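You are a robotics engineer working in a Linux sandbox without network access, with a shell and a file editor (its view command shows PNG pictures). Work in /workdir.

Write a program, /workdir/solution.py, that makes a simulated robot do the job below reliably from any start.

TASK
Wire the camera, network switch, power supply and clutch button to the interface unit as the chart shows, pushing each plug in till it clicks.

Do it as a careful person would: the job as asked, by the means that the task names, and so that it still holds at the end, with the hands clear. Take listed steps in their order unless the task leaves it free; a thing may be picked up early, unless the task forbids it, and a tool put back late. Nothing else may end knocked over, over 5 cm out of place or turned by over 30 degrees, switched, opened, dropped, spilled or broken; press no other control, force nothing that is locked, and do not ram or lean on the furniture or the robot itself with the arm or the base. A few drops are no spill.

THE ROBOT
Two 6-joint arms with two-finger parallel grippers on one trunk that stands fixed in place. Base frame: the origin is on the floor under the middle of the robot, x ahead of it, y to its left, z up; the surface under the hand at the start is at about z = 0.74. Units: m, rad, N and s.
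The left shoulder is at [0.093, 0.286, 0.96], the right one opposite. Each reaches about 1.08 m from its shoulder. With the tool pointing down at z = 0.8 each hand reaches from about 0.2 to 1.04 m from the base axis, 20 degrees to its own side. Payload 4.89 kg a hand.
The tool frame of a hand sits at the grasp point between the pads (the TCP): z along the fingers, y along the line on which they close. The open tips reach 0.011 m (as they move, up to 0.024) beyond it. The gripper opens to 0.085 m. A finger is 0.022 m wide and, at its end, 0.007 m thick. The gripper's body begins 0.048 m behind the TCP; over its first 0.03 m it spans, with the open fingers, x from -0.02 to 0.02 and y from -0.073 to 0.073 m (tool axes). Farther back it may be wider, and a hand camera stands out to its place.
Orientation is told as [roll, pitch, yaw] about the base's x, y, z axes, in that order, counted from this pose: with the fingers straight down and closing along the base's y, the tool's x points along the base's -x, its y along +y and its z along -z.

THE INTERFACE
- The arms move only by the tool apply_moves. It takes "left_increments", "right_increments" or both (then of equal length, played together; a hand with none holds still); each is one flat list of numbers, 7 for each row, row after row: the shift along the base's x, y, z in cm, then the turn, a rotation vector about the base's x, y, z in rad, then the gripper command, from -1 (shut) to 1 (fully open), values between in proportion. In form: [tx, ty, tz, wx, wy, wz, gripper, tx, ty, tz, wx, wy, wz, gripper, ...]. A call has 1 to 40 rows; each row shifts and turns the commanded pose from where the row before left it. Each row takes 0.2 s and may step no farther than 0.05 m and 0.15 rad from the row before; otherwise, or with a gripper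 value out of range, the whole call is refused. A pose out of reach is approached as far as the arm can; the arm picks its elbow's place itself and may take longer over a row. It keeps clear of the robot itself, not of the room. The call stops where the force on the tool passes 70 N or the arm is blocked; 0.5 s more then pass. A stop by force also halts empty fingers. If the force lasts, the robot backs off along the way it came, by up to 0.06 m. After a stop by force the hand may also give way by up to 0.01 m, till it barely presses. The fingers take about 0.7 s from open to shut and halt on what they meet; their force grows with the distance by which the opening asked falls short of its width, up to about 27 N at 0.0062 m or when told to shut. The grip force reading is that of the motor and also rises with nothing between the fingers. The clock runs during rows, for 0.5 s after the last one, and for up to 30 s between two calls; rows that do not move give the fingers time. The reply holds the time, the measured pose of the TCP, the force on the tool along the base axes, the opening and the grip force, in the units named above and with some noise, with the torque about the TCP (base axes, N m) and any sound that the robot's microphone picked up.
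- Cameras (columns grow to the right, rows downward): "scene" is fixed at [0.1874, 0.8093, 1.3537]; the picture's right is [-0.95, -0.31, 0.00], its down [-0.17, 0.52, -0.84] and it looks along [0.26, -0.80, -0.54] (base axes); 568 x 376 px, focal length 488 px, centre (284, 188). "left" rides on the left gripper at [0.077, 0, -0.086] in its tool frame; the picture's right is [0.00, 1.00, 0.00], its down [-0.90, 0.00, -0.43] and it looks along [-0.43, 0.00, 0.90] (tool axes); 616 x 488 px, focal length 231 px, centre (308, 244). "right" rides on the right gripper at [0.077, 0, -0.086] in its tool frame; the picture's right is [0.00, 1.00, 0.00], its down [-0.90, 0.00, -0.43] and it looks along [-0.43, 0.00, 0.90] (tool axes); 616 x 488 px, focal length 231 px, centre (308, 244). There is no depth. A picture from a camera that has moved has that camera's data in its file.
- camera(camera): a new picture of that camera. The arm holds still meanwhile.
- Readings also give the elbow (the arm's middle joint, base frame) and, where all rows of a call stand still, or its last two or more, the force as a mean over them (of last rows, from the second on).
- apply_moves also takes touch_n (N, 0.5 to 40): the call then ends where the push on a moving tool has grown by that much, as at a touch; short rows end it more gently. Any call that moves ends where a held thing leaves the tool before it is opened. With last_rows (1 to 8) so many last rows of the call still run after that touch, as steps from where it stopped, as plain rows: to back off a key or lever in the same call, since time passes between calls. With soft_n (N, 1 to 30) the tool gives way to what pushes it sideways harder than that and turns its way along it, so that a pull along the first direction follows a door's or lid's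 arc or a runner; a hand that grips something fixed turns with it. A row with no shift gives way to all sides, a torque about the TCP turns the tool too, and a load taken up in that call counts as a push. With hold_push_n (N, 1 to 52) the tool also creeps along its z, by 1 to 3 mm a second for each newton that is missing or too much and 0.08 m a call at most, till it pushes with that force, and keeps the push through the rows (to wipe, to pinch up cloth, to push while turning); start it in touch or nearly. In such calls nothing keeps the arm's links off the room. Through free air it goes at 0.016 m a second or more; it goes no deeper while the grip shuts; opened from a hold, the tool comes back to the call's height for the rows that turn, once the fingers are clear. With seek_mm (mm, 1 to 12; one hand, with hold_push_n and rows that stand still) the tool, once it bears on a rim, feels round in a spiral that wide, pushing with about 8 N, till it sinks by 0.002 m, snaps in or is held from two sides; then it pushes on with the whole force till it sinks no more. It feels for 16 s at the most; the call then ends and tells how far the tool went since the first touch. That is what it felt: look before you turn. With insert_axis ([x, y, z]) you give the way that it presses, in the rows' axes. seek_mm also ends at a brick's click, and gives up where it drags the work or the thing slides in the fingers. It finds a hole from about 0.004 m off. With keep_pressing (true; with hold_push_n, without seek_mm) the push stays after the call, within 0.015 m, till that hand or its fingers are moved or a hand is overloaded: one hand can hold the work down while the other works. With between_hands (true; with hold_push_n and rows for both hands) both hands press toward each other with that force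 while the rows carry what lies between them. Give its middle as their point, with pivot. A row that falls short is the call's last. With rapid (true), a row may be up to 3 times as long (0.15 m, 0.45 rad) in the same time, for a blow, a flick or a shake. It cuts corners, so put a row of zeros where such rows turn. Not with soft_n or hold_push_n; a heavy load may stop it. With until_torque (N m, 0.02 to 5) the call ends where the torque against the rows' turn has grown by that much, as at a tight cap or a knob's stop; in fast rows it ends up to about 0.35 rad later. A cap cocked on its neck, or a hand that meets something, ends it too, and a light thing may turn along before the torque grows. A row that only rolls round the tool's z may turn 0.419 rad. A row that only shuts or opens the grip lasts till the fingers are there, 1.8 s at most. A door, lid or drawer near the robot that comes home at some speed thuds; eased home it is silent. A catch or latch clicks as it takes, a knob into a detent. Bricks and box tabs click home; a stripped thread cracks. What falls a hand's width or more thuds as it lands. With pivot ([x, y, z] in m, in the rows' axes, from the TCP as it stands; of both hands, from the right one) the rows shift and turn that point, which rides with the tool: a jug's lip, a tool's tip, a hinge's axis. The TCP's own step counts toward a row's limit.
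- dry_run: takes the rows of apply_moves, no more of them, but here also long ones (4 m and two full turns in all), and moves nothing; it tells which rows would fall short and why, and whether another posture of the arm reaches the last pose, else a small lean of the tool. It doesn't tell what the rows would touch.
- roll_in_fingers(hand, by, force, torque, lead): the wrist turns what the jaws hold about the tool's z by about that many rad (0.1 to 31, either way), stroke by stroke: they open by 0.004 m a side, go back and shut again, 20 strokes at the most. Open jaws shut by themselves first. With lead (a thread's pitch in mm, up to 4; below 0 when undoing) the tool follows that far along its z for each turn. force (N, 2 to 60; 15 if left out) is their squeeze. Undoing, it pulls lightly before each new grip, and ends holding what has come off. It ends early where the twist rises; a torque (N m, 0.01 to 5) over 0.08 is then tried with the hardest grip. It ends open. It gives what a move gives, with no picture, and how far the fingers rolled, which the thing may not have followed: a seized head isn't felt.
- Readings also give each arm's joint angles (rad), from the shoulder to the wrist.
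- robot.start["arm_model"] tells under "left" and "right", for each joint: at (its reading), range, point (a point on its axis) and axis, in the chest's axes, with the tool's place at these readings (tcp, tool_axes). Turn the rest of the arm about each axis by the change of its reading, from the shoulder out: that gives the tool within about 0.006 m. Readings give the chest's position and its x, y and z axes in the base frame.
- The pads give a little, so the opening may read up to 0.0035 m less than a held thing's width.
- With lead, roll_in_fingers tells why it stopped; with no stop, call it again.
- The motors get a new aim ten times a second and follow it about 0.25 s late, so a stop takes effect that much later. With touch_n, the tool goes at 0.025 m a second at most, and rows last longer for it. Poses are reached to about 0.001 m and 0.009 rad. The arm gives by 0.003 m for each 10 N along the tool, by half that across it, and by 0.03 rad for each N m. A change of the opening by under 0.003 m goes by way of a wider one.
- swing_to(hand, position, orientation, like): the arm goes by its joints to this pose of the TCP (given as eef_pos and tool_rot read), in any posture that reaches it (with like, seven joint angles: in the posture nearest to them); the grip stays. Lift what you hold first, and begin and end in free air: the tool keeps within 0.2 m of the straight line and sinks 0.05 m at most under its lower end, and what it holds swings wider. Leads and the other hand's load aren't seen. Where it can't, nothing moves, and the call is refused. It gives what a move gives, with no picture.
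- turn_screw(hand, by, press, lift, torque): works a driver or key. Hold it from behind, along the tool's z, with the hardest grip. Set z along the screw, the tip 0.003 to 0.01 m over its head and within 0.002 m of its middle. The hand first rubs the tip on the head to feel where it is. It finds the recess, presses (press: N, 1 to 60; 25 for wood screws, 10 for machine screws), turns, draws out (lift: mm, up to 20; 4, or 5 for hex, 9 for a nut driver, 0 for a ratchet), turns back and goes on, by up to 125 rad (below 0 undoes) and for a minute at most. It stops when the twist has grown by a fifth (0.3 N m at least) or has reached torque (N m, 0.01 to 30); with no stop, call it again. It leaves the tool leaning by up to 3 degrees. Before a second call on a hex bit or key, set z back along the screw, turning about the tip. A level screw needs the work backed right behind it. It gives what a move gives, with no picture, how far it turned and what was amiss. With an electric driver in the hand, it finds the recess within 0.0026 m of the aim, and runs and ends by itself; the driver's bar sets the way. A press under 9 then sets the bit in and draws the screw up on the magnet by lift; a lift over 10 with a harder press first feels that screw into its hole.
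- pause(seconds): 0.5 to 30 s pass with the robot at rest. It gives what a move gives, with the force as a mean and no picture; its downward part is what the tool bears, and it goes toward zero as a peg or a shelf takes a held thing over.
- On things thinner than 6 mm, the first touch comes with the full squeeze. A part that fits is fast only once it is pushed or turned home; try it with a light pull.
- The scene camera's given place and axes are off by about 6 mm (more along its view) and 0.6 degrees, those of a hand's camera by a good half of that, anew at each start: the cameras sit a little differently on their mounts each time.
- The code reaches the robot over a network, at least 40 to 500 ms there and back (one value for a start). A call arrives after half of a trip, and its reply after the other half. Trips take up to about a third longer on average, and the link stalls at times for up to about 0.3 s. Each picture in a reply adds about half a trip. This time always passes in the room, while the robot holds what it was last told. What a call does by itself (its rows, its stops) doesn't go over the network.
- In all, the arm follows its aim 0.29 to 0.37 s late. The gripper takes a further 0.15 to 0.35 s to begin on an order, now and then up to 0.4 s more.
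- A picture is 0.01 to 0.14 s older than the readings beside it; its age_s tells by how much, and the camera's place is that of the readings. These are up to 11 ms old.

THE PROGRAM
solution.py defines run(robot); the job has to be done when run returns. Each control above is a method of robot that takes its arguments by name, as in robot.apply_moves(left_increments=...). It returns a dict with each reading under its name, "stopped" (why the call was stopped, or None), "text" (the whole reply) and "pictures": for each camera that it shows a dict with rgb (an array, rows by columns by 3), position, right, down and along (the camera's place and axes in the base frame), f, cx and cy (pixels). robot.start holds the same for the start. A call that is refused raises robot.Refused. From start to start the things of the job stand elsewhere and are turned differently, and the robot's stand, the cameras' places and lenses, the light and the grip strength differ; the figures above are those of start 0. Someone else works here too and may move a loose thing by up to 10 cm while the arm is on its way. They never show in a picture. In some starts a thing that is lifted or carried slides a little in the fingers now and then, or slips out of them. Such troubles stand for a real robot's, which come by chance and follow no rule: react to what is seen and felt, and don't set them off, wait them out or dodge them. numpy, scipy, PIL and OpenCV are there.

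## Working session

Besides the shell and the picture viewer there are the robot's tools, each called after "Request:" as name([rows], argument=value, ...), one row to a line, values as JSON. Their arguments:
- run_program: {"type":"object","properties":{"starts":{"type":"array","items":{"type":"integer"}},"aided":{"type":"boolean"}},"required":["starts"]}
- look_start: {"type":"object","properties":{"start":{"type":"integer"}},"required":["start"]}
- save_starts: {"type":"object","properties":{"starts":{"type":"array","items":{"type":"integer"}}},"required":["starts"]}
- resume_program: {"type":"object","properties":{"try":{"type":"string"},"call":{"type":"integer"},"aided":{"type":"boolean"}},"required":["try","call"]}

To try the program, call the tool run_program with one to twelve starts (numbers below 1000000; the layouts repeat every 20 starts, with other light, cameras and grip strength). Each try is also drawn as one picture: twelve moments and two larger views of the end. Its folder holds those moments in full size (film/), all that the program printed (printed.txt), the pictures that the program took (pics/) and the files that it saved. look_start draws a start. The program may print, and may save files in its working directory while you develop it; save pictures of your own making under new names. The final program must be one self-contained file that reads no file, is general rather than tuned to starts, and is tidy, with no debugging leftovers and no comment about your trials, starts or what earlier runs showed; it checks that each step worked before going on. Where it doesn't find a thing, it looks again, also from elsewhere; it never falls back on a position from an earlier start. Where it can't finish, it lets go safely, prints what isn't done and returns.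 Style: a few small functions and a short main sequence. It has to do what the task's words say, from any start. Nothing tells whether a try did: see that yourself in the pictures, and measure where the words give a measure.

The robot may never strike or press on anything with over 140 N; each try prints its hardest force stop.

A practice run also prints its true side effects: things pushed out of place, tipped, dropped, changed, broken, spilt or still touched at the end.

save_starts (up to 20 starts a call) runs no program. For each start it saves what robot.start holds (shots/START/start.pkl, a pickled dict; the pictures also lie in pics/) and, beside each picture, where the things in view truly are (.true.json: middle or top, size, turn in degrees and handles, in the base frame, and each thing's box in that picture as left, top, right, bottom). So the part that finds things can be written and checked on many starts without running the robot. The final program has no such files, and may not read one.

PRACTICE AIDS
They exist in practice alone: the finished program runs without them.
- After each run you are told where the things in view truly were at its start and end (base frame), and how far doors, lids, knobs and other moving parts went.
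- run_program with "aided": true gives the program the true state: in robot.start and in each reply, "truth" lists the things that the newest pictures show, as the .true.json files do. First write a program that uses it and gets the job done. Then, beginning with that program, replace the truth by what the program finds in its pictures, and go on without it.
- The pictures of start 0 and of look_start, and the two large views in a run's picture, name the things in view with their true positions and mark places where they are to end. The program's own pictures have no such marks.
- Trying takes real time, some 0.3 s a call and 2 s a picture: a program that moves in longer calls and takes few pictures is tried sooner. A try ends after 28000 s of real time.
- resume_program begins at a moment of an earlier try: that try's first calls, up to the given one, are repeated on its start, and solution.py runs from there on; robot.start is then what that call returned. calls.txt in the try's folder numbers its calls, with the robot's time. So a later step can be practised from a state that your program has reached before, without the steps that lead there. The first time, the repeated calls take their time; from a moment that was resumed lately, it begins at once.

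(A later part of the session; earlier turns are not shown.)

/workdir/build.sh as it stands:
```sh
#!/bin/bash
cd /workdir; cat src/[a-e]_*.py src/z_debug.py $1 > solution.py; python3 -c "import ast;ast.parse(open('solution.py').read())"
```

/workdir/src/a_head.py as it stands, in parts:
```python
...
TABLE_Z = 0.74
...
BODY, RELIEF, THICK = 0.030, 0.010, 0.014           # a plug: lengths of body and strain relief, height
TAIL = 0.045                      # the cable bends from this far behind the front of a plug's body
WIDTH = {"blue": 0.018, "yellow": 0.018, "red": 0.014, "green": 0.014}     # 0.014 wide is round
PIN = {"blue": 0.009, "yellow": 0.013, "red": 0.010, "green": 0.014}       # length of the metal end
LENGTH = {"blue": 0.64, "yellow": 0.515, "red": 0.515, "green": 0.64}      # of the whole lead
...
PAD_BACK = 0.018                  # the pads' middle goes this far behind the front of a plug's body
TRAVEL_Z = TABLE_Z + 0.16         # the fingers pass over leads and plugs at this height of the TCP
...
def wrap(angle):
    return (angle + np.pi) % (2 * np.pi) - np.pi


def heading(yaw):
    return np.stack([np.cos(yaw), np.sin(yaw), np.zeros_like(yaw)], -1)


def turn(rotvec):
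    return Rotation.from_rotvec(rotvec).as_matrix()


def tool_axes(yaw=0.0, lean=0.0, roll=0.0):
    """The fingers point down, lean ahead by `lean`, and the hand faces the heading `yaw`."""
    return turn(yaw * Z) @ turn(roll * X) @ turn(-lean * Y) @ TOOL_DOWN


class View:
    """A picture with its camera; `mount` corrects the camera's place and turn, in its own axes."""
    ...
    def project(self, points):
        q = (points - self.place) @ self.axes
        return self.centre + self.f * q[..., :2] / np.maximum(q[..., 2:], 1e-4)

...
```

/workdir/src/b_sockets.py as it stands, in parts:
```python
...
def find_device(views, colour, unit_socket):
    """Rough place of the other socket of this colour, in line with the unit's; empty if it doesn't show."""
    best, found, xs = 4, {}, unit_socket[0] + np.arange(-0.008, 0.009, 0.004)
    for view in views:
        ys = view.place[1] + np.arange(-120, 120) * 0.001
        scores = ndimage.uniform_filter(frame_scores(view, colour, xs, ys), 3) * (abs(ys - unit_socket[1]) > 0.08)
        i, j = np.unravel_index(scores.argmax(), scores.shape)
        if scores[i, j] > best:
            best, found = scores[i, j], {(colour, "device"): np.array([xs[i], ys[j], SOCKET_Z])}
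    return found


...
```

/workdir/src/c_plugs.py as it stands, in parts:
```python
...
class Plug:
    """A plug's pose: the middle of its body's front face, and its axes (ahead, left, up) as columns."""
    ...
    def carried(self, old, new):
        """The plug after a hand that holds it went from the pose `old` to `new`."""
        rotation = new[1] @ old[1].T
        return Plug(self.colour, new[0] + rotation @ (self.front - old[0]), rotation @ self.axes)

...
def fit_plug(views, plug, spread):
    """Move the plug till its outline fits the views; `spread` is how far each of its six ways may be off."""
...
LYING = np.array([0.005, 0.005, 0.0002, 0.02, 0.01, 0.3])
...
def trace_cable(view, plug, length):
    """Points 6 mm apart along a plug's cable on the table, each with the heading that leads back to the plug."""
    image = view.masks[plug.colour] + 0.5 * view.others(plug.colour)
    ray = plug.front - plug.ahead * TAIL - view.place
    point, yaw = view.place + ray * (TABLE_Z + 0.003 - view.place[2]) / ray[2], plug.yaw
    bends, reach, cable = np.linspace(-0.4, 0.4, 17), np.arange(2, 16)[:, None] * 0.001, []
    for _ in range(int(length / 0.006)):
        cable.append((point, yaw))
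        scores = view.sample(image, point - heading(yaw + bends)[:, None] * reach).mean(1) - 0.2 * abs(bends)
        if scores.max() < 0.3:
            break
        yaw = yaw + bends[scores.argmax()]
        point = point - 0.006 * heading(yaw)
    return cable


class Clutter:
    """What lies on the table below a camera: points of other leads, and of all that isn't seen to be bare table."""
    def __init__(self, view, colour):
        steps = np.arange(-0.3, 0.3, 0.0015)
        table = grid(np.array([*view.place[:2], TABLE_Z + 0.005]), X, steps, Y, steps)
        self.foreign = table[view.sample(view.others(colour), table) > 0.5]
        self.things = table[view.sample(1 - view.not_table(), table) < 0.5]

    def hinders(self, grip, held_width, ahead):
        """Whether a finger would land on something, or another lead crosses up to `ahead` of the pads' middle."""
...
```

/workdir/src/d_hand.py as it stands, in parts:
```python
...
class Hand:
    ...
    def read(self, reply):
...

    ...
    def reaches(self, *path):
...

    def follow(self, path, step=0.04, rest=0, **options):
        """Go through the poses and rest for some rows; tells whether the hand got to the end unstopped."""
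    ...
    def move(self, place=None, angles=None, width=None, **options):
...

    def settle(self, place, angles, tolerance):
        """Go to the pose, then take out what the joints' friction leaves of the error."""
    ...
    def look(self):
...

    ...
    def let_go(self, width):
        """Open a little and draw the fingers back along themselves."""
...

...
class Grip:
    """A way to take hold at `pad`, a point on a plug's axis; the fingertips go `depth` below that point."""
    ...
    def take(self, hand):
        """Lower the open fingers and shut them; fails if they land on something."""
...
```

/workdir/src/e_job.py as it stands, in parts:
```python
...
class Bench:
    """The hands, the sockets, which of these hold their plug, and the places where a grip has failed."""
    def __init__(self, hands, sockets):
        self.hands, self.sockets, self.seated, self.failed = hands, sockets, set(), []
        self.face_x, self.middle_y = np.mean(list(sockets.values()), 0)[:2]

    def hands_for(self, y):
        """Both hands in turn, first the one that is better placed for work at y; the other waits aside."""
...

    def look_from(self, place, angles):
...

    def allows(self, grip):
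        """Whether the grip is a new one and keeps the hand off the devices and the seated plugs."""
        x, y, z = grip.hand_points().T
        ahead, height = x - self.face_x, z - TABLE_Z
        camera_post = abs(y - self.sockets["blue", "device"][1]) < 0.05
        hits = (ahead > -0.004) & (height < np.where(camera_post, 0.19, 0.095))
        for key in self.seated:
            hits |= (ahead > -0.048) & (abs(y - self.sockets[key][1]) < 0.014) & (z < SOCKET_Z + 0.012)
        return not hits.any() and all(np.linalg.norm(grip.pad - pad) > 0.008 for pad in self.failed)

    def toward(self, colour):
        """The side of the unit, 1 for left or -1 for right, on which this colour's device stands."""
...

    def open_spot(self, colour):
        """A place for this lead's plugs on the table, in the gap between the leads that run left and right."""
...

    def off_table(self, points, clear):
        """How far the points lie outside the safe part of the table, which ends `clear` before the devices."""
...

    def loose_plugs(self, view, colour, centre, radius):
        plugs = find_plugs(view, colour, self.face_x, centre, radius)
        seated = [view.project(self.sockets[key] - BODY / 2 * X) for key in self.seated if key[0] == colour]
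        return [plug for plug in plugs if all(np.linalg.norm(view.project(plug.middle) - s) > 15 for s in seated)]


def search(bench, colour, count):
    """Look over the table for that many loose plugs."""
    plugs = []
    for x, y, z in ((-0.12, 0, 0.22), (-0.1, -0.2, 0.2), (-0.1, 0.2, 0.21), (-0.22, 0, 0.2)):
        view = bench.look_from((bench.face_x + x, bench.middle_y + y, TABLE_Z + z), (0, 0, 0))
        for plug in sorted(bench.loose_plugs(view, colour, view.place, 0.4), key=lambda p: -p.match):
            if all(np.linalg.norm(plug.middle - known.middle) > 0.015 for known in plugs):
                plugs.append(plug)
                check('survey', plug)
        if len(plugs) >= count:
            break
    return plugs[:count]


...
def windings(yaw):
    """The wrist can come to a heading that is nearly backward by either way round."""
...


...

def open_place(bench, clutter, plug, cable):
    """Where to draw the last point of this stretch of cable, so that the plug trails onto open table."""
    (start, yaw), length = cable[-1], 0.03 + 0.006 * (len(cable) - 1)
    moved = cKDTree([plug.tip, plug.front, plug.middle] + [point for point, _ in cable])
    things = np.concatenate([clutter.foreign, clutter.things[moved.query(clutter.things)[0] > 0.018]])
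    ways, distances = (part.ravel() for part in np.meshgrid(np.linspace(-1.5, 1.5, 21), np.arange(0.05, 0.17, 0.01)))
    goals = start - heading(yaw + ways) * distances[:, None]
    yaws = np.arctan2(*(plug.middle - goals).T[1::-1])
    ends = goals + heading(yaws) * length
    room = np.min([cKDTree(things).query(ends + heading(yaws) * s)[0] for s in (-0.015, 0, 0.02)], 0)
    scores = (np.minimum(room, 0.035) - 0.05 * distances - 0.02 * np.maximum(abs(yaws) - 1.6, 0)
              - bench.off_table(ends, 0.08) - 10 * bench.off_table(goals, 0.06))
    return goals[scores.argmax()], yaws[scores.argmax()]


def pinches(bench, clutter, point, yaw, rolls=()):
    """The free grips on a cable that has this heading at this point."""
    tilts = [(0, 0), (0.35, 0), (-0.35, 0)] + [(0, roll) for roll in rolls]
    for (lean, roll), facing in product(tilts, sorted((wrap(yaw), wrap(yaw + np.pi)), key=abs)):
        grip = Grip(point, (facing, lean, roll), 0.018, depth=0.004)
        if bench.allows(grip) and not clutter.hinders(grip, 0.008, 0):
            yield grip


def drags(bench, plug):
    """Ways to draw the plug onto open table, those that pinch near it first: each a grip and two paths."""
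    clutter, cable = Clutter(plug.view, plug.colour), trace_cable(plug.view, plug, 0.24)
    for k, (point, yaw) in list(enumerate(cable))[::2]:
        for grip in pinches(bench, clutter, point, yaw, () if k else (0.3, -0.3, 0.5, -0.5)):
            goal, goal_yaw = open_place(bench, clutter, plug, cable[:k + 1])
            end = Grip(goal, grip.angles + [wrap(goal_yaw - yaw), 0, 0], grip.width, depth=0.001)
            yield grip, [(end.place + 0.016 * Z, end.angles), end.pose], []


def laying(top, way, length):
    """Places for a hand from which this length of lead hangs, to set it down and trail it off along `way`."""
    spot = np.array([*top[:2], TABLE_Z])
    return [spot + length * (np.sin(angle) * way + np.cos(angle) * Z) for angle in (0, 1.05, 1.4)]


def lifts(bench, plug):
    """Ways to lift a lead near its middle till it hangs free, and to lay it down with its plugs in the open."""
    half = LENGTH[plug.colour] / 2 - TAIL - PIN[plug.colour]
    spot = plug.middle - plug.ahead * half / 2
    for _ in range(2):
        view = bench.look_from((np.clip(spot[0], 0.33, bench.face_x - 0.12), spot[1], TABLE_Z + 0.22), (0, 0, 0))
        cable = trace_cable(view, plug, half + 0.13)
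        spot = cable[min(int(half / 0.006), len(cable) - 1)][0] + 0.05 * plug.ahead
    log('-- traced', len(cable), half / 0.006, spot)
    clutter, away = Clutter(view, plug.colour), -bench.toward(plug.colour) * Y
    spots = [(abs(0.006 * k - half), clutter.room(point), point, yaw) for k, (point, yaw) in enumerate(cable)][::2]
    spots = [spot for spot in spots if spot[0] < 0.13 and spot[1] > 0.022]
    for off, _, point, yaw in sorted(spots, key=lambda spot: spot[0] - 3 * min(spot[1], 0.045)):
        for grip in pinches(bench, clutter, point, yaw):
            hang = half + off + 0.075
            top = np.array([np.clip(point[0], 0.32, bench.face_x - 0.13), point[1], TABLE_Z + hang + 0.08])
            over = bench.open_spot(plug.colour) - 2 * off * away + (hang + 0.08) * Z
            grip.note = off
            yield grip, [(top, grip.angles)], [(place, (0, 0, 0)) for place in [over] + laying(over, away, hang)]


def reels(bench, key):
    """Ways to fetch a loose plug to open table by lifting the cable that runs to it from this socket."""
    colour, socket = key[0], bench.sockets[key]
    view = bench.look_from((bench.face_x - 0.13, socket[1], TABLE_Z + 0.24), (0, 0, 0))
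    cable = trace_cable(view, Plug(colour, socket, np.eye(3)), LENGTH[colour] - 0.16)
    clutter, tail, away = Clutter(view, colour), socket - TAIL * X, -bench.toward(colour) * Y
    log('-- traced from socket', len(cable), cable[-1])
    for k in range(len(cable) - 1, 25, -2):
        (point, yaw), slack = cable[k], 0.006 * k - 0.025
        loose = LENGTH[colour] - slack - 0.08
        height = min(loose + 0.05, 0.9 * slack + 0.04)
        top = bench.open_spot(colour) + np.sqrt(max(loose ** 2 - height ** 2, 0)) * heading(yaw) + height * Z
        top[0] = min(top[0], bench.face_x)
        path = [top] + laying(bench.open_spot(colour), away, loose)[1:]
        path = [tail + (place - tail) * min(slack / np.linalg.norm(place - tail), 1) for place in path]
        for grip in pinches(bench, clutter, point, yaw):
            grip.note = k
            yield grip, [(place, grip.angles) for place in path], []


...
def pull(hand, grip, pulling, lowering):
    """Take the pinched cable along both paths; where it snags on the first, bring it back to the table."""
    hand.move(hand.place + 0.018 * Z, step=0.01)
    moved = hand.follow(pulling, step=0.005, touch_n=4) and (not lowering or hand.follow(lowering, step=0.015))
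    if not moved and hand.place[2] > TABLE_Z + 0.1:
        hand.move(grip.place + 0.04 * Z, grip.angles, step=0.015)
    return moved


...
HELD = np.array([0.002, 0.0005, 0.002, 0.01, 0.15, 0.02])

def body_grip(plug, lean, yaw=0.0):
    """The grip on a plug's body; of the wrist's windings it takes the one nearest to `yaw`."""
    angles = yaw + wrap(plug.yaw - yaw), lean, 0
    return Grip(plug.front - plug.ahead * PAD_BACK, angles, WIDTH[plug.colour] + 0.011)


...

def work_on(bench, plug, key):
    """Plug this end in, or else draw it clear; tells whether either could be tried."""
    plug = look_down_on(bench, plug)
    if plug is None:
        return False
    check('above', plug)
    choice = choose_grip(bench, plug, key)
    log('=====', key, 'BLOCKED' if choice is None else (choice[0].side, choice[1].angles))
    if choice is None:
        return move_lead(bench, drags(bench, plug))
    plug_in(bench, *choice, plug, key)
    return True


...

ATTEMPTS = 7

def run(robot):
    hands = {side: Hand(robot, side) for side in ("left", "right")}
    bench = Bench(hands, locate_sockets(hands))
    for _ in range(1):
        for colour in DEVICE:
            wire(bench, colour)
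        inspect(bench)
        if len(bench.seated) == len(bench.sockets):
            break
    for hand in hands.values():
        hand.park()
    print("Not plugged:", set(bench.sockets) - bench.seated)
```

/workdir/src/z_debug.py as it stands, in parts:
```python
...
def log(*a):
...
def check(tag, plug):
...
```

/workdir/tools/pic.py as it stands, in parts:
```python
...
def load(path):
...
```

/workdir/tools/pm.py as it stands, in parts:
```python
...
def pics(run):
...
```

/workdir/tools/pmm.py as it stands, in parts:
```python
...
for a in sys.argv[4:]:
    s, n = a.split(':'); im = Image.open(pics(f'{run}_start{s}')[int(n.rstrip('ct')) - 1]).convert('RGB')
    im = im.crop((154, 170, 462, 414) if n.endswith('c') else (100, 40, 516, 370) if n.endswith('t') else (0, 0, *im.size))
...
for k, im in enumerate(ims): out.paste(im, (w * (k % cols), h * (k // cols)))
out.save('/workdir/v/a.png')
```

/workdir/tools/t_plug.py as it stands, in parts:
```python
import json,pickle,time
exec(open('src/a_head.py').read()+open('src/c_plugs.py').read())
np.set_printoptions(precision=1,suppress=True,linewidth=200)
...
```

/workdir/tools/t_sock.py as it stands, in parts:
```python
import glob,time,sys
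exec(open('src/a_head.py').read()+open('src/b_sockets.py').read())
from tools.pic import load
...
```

```bash
cd /workdir && cp -r src src_v017 && python3 - <<'E'
import re
def sub(path, old, new):
    s = open(path).read(); assert s.count(old) == 1, (path, old[:60], s.count(old)); open(path, 'w').write(s.replace(old, new))
def between(path, a, b, new):
    s = open(path).read(); i = s.index(a); j = s.index(b, i); open(path, 'w').write(s[:i] + new + s[j:])
sub('src/b_sockets.py', 'np.arange(-0.008, 0.009, 0.004)', 'np.array([-0.003, 0, 0.003])')
sub('src/c_plugs.py', 'np.linspace(-0.4, 0.4, 17)', 'np.linspace(-1.2, 1.2, 49)')
sub('src/c_plugs.py', 'np.arange(-0.3, 0.3, 0.0015)', 'np.arange(-0.4, 0.4, 0.0015)')
J = 'src/e_job.py'
sub(J, '''        self.hands, self.sockets, self.seated, self.failed = hands, sockets, set(), []
''', '''        self.hands, self.sockets, self.seated, self.failed, self.overview = hands, sockets, set(), [], None
''')
sub(J, '''        camera_post = abs(y - self.sockets["blue", "device"][1]) < 0.05
        hits = (ahead > -0.004) & (height < np.where(camera_post, 0.19, 0.095))
''', '''        post, button = (abs(y - self.sockets[colour, "device"][1]) < 0.045 for colour in ("blue", "green"))
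        hits = (ahead > -0.004) & (height < np.select([post, button], [0.19, 0.097], 0.076))
''')
sub(J, '''    def loose_plugs(self''', '''    def tethered(self, colour, places, slack):
        """The places, drawn in to where this much cable reaches from the lead's seated plug, if it has one."""
        for tail in [self.sockets[key] - TAIL * X for key in self.seated if key[0] == colour]:
            places = [tail + (place - tail) * min(slack / np.linalg.norm(place - tail), 1) for place in places]
        return places

    def loose_plugs(self''')
sub(J, '''        for plug in sorted(bench.loose_plugs(view, colour, view.place, 0.4)''', '''        bench.overview = view if not y else bench.overview
        for plug in sorted(bench.loose_plugs(view, colour, view.place, 0.4)''')
between(J, 'def open_place(', 'def pinches(', '''def open_places(bench, plug):
    """Middles and yaws for laying this plug down afresh, with scores: best is open table, nearby and ahead."""
    clutter = Clutter(bench.overview, plug.colour)
    own = cKDTree([plug.tip, plug.front, plug.middle] + [point for point, _ in trace_cable(plug.view, plug, 0.08)])
    things = cKDTree(np.concatenate([clutter.foreign, clutter.things[own.query(clutter.things)[0] > 0.018]]))
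    x, y, yaws = (part.ravel() for part in np.meshgrid(
        bench.face_x - np.arange(0.1, 0.235, 0.01), bench.middle_y + np.arange(-0.3, 0.3, 0.01), np.linspace(-1.6, 1.6, 9)))
    middles = np.stack([x, y, np.full_like(x, plug.middle[2])], 1)
    room = np.min([things.query(middles + s * heading(yaws), distance_upper_bound=0.04)[0] for s in (-0.025, 0, 0.015)], 0)
    steps, fresh = middles - plug.middle, cKDTree([plug.middle] + bench.failed).query(middles)[0] > 0.03
    from_socket = min(np.linalg.norm(middles - bench.sockets[key], axis=1) for key in [(plug.colour, "unit")])
    scores = (np.minimum(room, 0.035) + 0.02 * fresh - 0.07 * np.linalg.norm(steps, axis=1) + 0.04 * steps @ plug.ahead
              - 0.004 * abs(wrap(yaws - plug.yaw)) - 0.03 * from_socket - 0.3 * np.maximum(0.32 - x, 0))
    return middles, yaws, scores


''')
sub(J, '''    from_socket = min(np.linalg.norm(middles - bench.sockets[key], axis=1) for key in [(plug.colour, "unit")])
''', '''    home = bench.sockets[plug.colour, "device" if (plug.colour, "device") in bench.seated else "unit"]
''')
sub(J, '0.03 * from_socket -', '0.03 * np.linalg.norm(middles - home, axis=1)\n              -')
between(J, 'def drags(', 'def laying(', '''def shifts(bench, plug):
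    """Ways to lift the plug by its cable and set it down in the open: each a grip and two paths for the hand."""
    clutter, (middles, yaws, scores) = Clutter(plug.view, plug.colour), open_places(bench, plug)
    for k, (point, yaw) in list(enumerate(trace_cable(plug.view, plug, 0.17)))[::2]:
        loose = TAIL - BODY / 2 + 0.006 * k
        ends = (middles - loose * heading(yaws)) * [1, 1, 0] + point[2] * Z
        best = (scores - bench.off_table(ends, 0.06)).argmax()
        for grip in pinches(bench, clutter, point, yaw, () if k else (0.3, -0.3, 0.5, -0.5)):
            end = Grip(ends[best], grip.angles + [wrap(yaws[best] - yaw), 0, 0], grip.width, depth=0)
            way, rise = heading(yaws[best]) * loose, (loose + 0.05) * Z
            path = [grip.place + rise, end.place + way + rise, end.place + 0.15 * way + (0.5 * loose + 0.01) * Z, end.place]
            path = bench.tethered(plug.colour, path, LENGTH[plug.colour] - loose - 0.11)
            if bench.allows(end):
                grip.note = k, middles[best], yaws[best]
                yield grip, list(zip(path, [grip.angles] + 3 * [end.angles])), []


''')
sub(J, '''    clutter, tail, away = Clutter(view, colour), socket - TAIL * X, -bench.toward(colour) * Y''', '''    clutter, away = Clutter(view, colour), -bench.toward(colour) * Y''')
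sub(J, '''        path = [top] + laying(bench.open_spot(colour), away, loose)[1:]
        path = [tail + (place - tail) * min(slack / np.linalg.norm(place - tail), 1) for place in path]
''', '''        path = bench.tethered(colour, [top] + laying(bench.open_spot(colour), away, loose)[1:], slack)
''')
sub(J, '''    moved = hand.follow(pulling, step=0.005, touch_n=4) and (not lowering or hand.follow(lowering, step=0.015))
''', '''    hand.follow(pulling, step=0.005, touch_n=4)
    moved = np.linalg.norm(hand.place - pulling[-1][0]) < 0.02 and (not lowering or hand.follow(lowering, step=0.015))
''')
between(J, 'def body_grip(', 'def work_on(', '''def body_grip(plug, lean, yaw=0.0, roll=0.0):
    """The grip on a plug's body; of the wrist's windings it takes the one nearest to `yaw`."""
    angles = yaw + wrap(plug.yaw - yaw), lean, roll
    return Grip(plug.front - plug.ahead * PAD_BACK, angles, WIDTH[plug.colour] + 0.011)


def least_lean(key):
    """The hand must lean at least this much at a socket to keep off what stands over it."""
    return 0.25 if key == ("blue", "device") else -0.15


def choose_grip(bench, plug, key):
    """A hand and a grip on the plug's body that is free, within reach and fit for this socket, or None."""
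    clutter, socket = Clutter(plug.view, plug.colour), Plug(plug.colour, bench.sockets[key], np.eye(3))
    grips = [body_grip(plug, lean, yaw) for yaw, lean in product(windings(plug.yaw), (0.1, 0.32, 0.45))
             if lean > least_lean(key)]
    log('   grips', [(bench.allows(grip), clutter.hinders(grip, WIDTH[plug.colour], PAD_BACK + 0.002)) for grip in grips])
    grips = [grip for grip in grips if bench.allows(grip) and not clutter.hinders(grip, WIDTH[plug.colour], PAD_BACK + 0.002)]
    for hand in bench.hands_for((plug.middle[1] + socket.front[1]) / 2) if grips else ():
        for grip in grips:
            seat = body_grip(socket, grip.angles[1])
            if hand.reaches(grip.above, grip.pose, grip.above, seat.above, seat.pose):
                return hand, grip
    return None


def pick(bench, hand, plug, grip):
    """Take the plug; gives it as it sits in the tool's frame, or None."""
    hand.move(*grip.above, grip.width)
    seen = fit_plug([hand.look_from(grip.place + 0.05 * Z, grip.angles)], plug, LYING)
    check('close', seen)
    if seen.match < 0.6 or np.linalg.norm(seen.middle - plug.middle) > 0.005:
        return None
    yaw, lean, _ = grip.angles
    grip = body_grip(seen, lean, yaw)
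    taken = grip.take(hand)
    if taken and abs(hand.opening - WIDTH[plug.colour]) < 0.002:
        axes = hand.axes @ tool_axes(0, lean, 0).T
        held = Plug(plug.colour, seen.front - axes[:, 1] * ((seen.front - hand.place) @ axes[:, 1]), axes)
        return held.carried(hand.pose, (np.zeros(3), np.eye(3)))
    bench.failed.append(grip.pad)
    if taken and abs(hand.opening - THICK) < 0.002:     # a flat plug that stands on its edge: tip it over
        log('-- flip')
        lay_down(bench, hand, plug, grip, np.array([0.9, -0.9]) * (-1) ** len(bench.failed))
    else:
        hand.let_go(grip.width)
    return None


def carry(hand, goal, angles, height):
    """Lift the plug, and take it at this height over the table to above the goal."""
    start, end = (np.array([*place[:2], TABLE_Z + height]) for place in (hand.place, goal))
    risen = 0.75 * start + 0.25 * end, 0.75 * hand.angles + 0.25 * np.array(angles)
    return hand.move(hand.place + 0.03 * Z, step=0.01) and hand.follow([risen, (end, angles)], step=0.025)


def as_held(hand, held):
    """The plug's tip in the tool's frame and the droop of its nose, as the camera shows them; None if it slid far."""
    expected = held.carried((np.zeros(3), np.eye(3)), hand.pose)
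    seen = fit_plug([hand.look()], expected, HELD)
    check('carried', expected)
    check('fit', seen)
    slip, droop = np.linalg.norm(seen.tip - expected.tip), np.arcsin(expected.ahead[2]) - np.arcsin(seen.ahead[2])
    log('slip', slip, (seen.tip - expected.tip), droop)
    if seen.match < 0.7 or slip > 0.012 or abs(droop) > 0.4:
        return None
    droop *= abs(droop) > (0.07 if WIDTH[held.colour] == THICK else 0.15)
    return (seen.tip - hand.place) @ hand.axes if droop or slip > 0.0045 else held.tip, 1.3 * droop


def push_home(hand, key, socket, touch):
    """Push on from `touch`, where the tip meets the socket; feel for the hole, and tilt a plug that jams in it."""
    hand.heard.discard("snap")
    hand.move(touch + 0.006 * X, step=0.002, touch_n=6)
    if hand.place[0] - touch[0] > 0.003 and "snap" not in hand.heard:
        hand.move(touch + (PIN[key[0]] + 0.009) * X, step=0.002, touch_n=17)
    if "snap" not in hand.heard:
        hand.move(rest=3, hold_push_n=18, seek_mm=5, insert_axis=[1, 0, 0])
    log('depth', hand.place - touch, hand.heard)
    for tilt in np.array([0.1, 0.1, -0.3]) * np.sign(hand.place[2] - touch[2]):
        if "snap" in hand.heard or hand.place[0] - touch[0] < 0.003:
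            break
        tilt = max(tilt, least_lean(key) - hand.angles[1])
        hand.move(socket + turn(-tilt * Y) @ (hand.place - socket), hand.angles + [0, tilt, 0], step=0.005)
        hand.move(hand.place + 0.012 * X, step=0.002, touch_n=15)
        log('depth tilted', tilt, hand.place - touch, hand.heard)
    return "snap" in hand.heard


def insert(hand, held, key, socket):
    """Come down before the socket, check how the plug sits and push it in level; tells whether it clicked."""
    if not hand.move(socket - hand.axes @ held.tip - 0.025 * X + 0.01 * Z, step=0.02) or hand.opening < THICK - 0.003:
        return False
    sitting = as_held(hand, held)
    if sitting is None:
        return False
    angles = 0, np.clip(hand.angles[1] + sitting[1], least_lean(key), 0.65), 0
    touch = socket - tool_axes(*angles) @ sitting[0]
    return hand.settle(touch - 0.005 * X, angles, 0.0008) and push_home(hand, key, socket, touch)


def lay_down(bench, hand, plug, grip, rolls=(0,)):
    """Lay the plug on open table if it is still in the fingers, or else where it was taken from."""
    hand.rise()
    if hand.opening > 0.002:
        middles, yaws, scores = open_places(bench, plug)
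        axes = turn(yaws[scores.argmax()] * Z)
        lying = Plug(plug.colour, middles[scores.argmax()] + axes[:, 0] * BODY / 2, axes)
        ways = [body_grip(lying, grip.angles[1], 0, roll) for roll in rolls]
        grip = next((way for way in ways if bench.allows(way) and hand.reaches(way.above, way.pose)), grip)
        log('-- lay down', grip.pad, grip.angles)
        hand.move(*grip.above, step=0.025)
        hand.move(grip.place + 0.03 * Z, step=0.025)
        hand.move(grip.place + 0.001 * Z, step=0.004, touch_n=4)
    hand.let_go(grip.width)


def plug_in(bench, hand, grip, plug, key):
    socket, angles = bench.sockets[key], (0, grip.angles[1], 0)
    height = 0.2 if any(colour == plug.colour for colour, _ in bench.seated) else 0.1
    held = pick(bench, hand, plug, grip)
    if held is None:
        hand.rise()
    elif carry(hand, socket - tool_axes(*angles) @ held.tip - 0.035 * X, angles, height) and insert(hand, held, key, socket):
        bench.seated.add(key)
        hand.let_go(grip.width)
    else:
        hand.move(hand.place - 0.025 * X * (hand.place[2] < TRAVEL_Z), step=0.01)
        lay_down(bench, hand, plug, grip)


''')
sub(J, 'drags(bench, plug))', 'shifts(bench, plug))')
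sub(J, 'ATTEMPTS = 7', 'ATTEMPTS = 10')
sub(J, 'for _ in range(1):', 'for _ in range(2):')
E
./build.sh && sed -n '/^def open_places/,/^def laying/p' src/e_job.py
```

```text
def open_places(bench, plug):
    """Middles and yaws for laying this plug down afresh, with scores: best is open table, nearby and ahead."""
    clutter = Clutter(bench.overview, plug.colour)
    own = cKDTree([plug.tip, plug.front, plug.middle] + [point for point, _ in trace_cable(plug.view, plug, 0.08)])
    things = cKDTree(np.concatenate([clutter.foreign, clutter.things[own.query(clutter.things)[0] > 0.018]]))
    x, y, yaws = (part.ravel() for part in np.meshgrid(
        bench.face_x - np.arange(0.1, 0.235, 0.01), bench.middle_y + np.arange(-0.3, 0.3, 0.01), np.linspace(-1.6, 1.6, 9)))
    middles = np.stack([x, y, np.full_like(x, plug.middle[2])], 1)
    room = np.min([things.query(middles + s * heading(yaws), distance_upper_bound=0.04)[0] for s in (-0.025, 0, 0.015)], 0)
    steps, fresh = middles - plug.middle, cKDTree([plug.middle] + bench.failed).query(middles)[0] > 0.03
    home = bench.sockets[plug.colour, "device" if (plug.colour, "device") in bench.seated else "unit"]
    scores = (np.minimum(room, 0.035) + 0.02 * fresh - 0.07 * np.linalg.norm(steps, axis=1) + 0.04 * steps @ plug.ahead
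              - 0.004 * abs(wrap(yaws - plug.yaw)) - 0.03 * np.linalg.norm(middles - home, axis=1)
              - 0.3 * np.maximum(0.32 - x, 0))
    return middles, yaws, scores


def pinches(bench, clutter, point, yaw, rolls=()):
    """The free grips on a cable that has this heading at this point."""
    tilts = [(0, 0), (0.35, 0), (-0.35, 0)] + [(0, roll) for roll in rolls]
    for (lean, roll), facing in product(tilts, sorted((wrap(yaw), wrap(yaw + np.pi)), key=abs)):
        grip = Grip(point, (facing, lean, roll), 0.018, depth=0.004)
        if bench.allows(grip) and not clutter.hinders(grip, 0.008, 0):
            yield grip


def shifts(bench, plug):
    """Ways to lift the plug by its cable and set it down in the open: each a grip and two paths for the hand."""
    clutter, (middles, yaws, scores) = Clutter(plug.view, plug.colour), open_places(bench, plug)
    for k, (point, yaw) in list(enumerate(trace_cable(plug.view, plug, 0.17)))[::2]:
        loose = TAIL - BODY / 2 + 0.006 * k
        ends = (middles - loose * heading(yaws)) * [1, 1, 0] + point[2] * Z
        best = (scores - bench.off_table(ends, 0.06)).argmax()
        for grip in pinches(bench, clutter, point, yaw, () if k else (0.3, -0.3, 0.5, -0.5)):
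            end = Grip(ends[best], grip.angles + [wrap(yaws[best] - yaw), 0, 0], grip.width, depth=0)
            way, rise = heading(yaws[best]) * loose, (loose + 0.05) * Z
            path = [grip.place + rise, end.place + way + rise, end.place + 0.15 * way + (0.5 * loose + 0.01) * Z, end.place]
            path = bench.tethered(plug.colour, path, LENGTH[plug.colour] - loose - 0.11)
            if bench.allows(end):
                grip.note = k, middles[best], yaws[best]
                yield grip, list(zip(path, [grip.angles] + 3 * [end.angles])), []


def laying(top, way, length):
```

```bash
cd /workdir && sed -i 's/(loose + 0.05) \* Z$/(loose + 0.06) * Z/' src/e_job.py && ./build.sh && python3 - <<'E'
import json,glob
t=json.load(open(glob.glob('shots/0/pics/*right*.true.json')[0] if glob.glob('shots/0/pics/*right*.true.json') else glob.glob('shots/0/**/*right*.true.json',recursive=True)[0]))
t=t['things'] if isinstance(t,dict) else t
for x in t: print({k:v for k,v in x.items() if k!='box'})
E
sed -n 1,40p tools/t_loc.py
```

```text
{'name': 'blue lead', 'centre': [0.416, -0.094, 0.743], 'corners': [[0.47, -0.199, 0.742], [0.394, 0.045, 0.747], [0.347, 0.029, 0.747], [0.436, -0.215, 0.742]], 'top_z': 0.747}
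{'name': 'blue plug', 'centre': [0.387, 0.067, 0.747], 'size': [0.018, 0.014, 0.049], 'yaw': 19.0, 'tilt': 90, 'foot_top_z': [0.74, 0.754]}
{'name': 'blue plug', 'centre': [0.339, 0.05, 0.747], 'size': [0.018, 0.014, 0.049], 'yaw': 19.0, 'tilt': 90, 'foot_top_z': [0.74, 0.754]}
{'name': 'yellow lead', 'centre': [0.495, -0.057, 0.743], 'corners': [[0.529, -0.14, 0.742], [0.503, 0.054, 0.747], [0.453, 0.047, 0.747], [0.492, -0.149, 0.742]], 'top_z': 0.747}
{'name': 'yellow plug', 'centre': [0.499, 0.079, 0.747], 'size': [0.018, 0.014, 0.053], 'yaw': 9.0, 'tilt': 90, 'foot_top_z': [0.74, 0.754]}
{'name': 'yellow plug', 'centre': [0.449, 0.071, 0.747], 'size': [0.018, 0.014, 0.053], 'yaw': 9.0, 'tilt': 90, 'foot_top_z': [0.74, 0.754]}
{'name': 'red lead', 'centre': [0.376, 0.281, 0.743], 'corners': [[0.406, 0.368, 0.742], [0.366, 0.372, 0.742], [0.343, 0.174, 0.747], [0.393, 0.17, 0.747]], 'top_z': 0.747}
{'name': 'red plug', 'centre': [0.391, 0.148, 0.747], 'size': [0.014, 0.014, 0.05], 'yaw': 176.0, 'tilt': 90, 'foot_top_z': [0.74, 0.754]}
{'name': 'red plug', 'centre': [0.341, 0.151, 0.747], 'size': [0.014, 0.014, 0.05], 'yaw': 176.0, 'tilt': 90, 'foot_top_z': [0.74, 0.754]}
{'name': 'green lead', 'centre': [0.5, 0.353, 0.743], 'corners': [[0.537, 0.217, 0.747], [0.506, 0.477, 0.742], [0.469, 0.472, 0.742], [0.487, 0.212, 0.747]], 'top_z': 0.747}
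{'name': 'green plug', 'centre': [0.539, 0.192, 0.747], 'size': [0.014, 0.014, 0.054], 'yaw': -175.0, 'tilt': 90, 'foot_top_z': [0.74, 0.754]}
{'name': 'green plug', 'centre': [0.489, 0.187, 0.747], 'size': [0.014, 0.014, 0.054], 'yaw': -175.0, 'tilt': 90, 'foot_top_z': [0.74, 0.754]}
import sys, glob, time
sys.path.insert(0, '/workdir')
exec(''.join(open(f'/workdir/src/{n}.py').read() for n in ('a_head', 'b_sockets', 'c_plugs', 'd_hand', 'e_job')))
from tools.pic import load
from tools.pm import pics
np.set_printoptions(precision=4, suppress=True, linewidth=200)
def log(*a): print(*a)
class H:
    def __init__(s, side, it): s.side, s.it = side, it
    def park(s): pass
    def move(s, *a): pass
    def look_from(s, *a): return View(load(next(s.it)), np.zeros(6))
for run in sys.argv[1:]:
    it = iter(pics(run)); t = time.time(); print('==', run)
    S = locate_sockets({k: H(k, it) for k in ('left', 'right')})
    print(time.time() - t, S is not None)
```

```bash
cd /workdir && mkdir -p tools && cat > tools/t_shift.py <<'E'
"""python3 tools/t_shift.py RUN start:pic ... : draws the first shift for the 'above' picture pic"""
import sys, re
sys.path.insert(0, '/workdir')
exec(''.join(open(f'/workdir/src/{n}.py').read() for n in ('a_head', 'b_sockets', 'c_plugs', 'd_hand', 'e_job')))
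from tools.pic import load
from tools.pm import pics
import time
np.set_printoptions(precision=3, suppress=True, linewidth=200)
def log(*a): pass
run = sys.argv[1]; ims = []
for a in sys.argv[2:]:
    s, n = a.split(':'); n = int(n); P = pics(f'{run}_start{s}'); st = None; pic = 0; side = {}
    for l in open(f'/workdir/runs/{run}_start{s}/log.txt'):
        m = re.search(r'PIC(\d+) (\w+)', l)
        if m: pic = int(m.group(1)); side[pic] = m.group(2)
        if l.startswith('STATE'): st = eval(l.split(' ', 2)[2]); first = pic + 1
        if pic == n and '?above' in l:
            colour = l.split()[1]; at = np.array(l.split('[')[1].split(']')[0].split(), float); break
    bench = Bench({}, {k: np.array(v) for k, v in st['sockets'].items()}); bench.seated = set(st['seated'])
    V = lambda k: View(load(P[k - 1]), np.array(st['mounts'][side[k]]))
    bench.overview = ov = V(first); view = V(n)
    plug = min(bench.loose_plugs(view, colour, at, 0.05), key=lambda p: np.linalg.norm(p.middle - at))
    t = time.time(); ways = list(islice(shifts(bench, plug), 40)); clutter = Clutter(view, colour)
    g = [(int(bench.allows(g)), int(clutter.hinders(g, WIDTH[colour], PAD_BACK + .002))) for l in (.1, .32, .45) for g in [body_grip(plug, l)]]
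    print(a, g, len(ways), round(time.time() - t, 1), (ways[0][0].note, ways[0][0].angles, ways[0][1][-1][1]) if ways else None)
    im = ov.rgb.astype(np.uint8).copy(); im = cv2.resize(im, None, fx=2, fy=2)
    px = lambda p: tuple(int(v) for v in ov.project(p) * 2)
    if ways:
        grip = ways[0][0]; k, m, yaw = grip.note
        cv2.circle(im, px(grip.pad), 6, (255, 255, 255), 2)
        cv2.arrowedLine(im, px(m - (0.03 + .006 * k) * heading(yaw)), px(m + 0.028 * heading(yaw)), (255, 0, 255), 2)
    cv2.putText(im, a, (210, 90), 0, 0.8, (255, 255, 255), 2)
    ims.append(cv2.resize(im[50:620, 200:1032], None, fx=0.56, fy=0.56, interpolation=cv2.INTER_AREA))
while len(ims) % 4: ims.append(ims[0] * 0)
cv2.imwrite('/workdir/v/a.png', np.vstack([np.hstack(ims[i:i + 4]) for i in range(0, len(ims), 4)])[..., ::-1])
E
python3 tools/t_shift.py 017 0:21 1:39 4:39 6:21 8:21 11:21 12:21 16:21 18:21 17:25 0:34 8:28 11:32 11:48 0:60 4:73
```

```text
0:21 [(0, 0), (0, 0), (0, 0)] 6 0.9 ((0, array([0.445, 0.16 , 0.747]), np.float64(1.6)), array([-1.417,  0.35 ,  0.   ]), array([-1.542,  0.35 ,  0.   ]))
1:39 [(0, 0), (0, 0), (0, 0)] 4 0.8 ((0, array([0.415, 0.12 , 0.747]), np.float64(1.6)), array([-1.472,  0.   ,  0.3  ]), array([-1.542,  0.   ,  0.3  ]))
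4:39 [(1, 0), (0, 0), (0, 0)] 6 1.0 ((0, array([ 0.415, -0.09 ,  0.747]), np.float64(1.6)), array([-0.943,  0.35 ,  0.   ]), array([-1.542,  0.35 ,  0.   ]))
6:21 [(0, 0), (0, 0), (1, 0)] 40 1.1 ((0, array([ 0.385, -0.081,  0.747]), np.float64(1.2000000000000002)), array([1.15, 0.35, 0.  ]), array([1.2 , 0.35, 0.  ]))
8:21 [(0, 1), (0, 1), (0, 1)] 4 0.8 ((0, array([0.405, 0.129, 0.747]), np.float64(1.6)), array([-1.514,  0.   ,  0.3  ]), array([-1.542,  0.   ,  0.3  ]))
11:21 [(0, 0), (0, 0), (0, 0)] 40 1.2 ((0, array([ 0.516, -0.04 ,  0.747]), np.float64(1.6)), array([1.348, 0.35 , 0.   ]), array([1.6 , 0.35, 0.  ]))
12:21 [(0, 0), (0, 0), (0, 0)] 4 0.8 ((0, array([0.415, 0.079, 0.747]), np.float64(1.6)), array([-1.03,  0.  ,  0.3 ]), array([-1.542,  0.   ,  0.3  ]))
16:21 [(0, 0), (0, 0), (0, 0)] 4 1.0 ((0, array([ 0.325, -0.05 ,  0.747]), np.float64(1.6)), array([-1.25,  0.  ,  0.3 ]), array([-1.542,  0.   ,  0.3  ]))
18:21 [(0, 0), (0, 0), (1, 0)] 40 1.6 ((0, array([ 0.465, -0.11 ,  0.747]), np.float64(1.2000000000000002)), array([1.109, 0.   , 0.   ]), array([1.2, 0. , 0. ]))
17:25 [(1, 1), (1, 1), (1, 1)] 40 1.5 ((6, array([0.465, 0.079, 0.747]), np.float64(1.6)), array([-1.022,  0.   ,  0.   ]), array([-1.542,  0.   ,  0.   ]))
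0:34 [(1, 0), (1, 0), (1, 0)] 40 1.1 ((0, array([0.425, 0.01 , 0.747]), np.float64(1.6)), array([-0.723,  0.   ,  0.   ]), array([-1.542,  0.   ,  0.   ]))
8:28 [(0, 0), (0, 0), (0, 0)] 17 1.7 ((8, array([0.395, 0.139, 0.747]), np.float64(-0.3999999999999999)), array([0.106, 0.   , 0.   ]), array([-0.4,  0. ,  0. ]))
11:32 [(1, 1), (1, 1), (1, 1)] 0 1.8 None
11:48 [(1, 1), (1, 1), (1, 1)] 40 1.3 ((0, array([0.486, 0.26 , 0.747]), np.float64(1.6)), array([1.437, 0.   , 0.   ]), array([1.6, 0. , 0. ]))
0:60 [(1, 1), (1, 1), (1, 1)] 40 1.3 ((0, array([0.335, 0.08 , 0.747]), np.float64(-1.6)), array([1.008, 0.   , 0.   ]), array([1.542, 0.   , 0.   ]))
4:73 [(1, 1), (1, 1), (1, 1)] 24 1.7 ((0, array([ 0.395, -0.21 ,  0.747]), np.float64(-1.6)), array([-1.529,  0.   ,  0.   ]), array([-1.6,  0. ,  0. ]))
```

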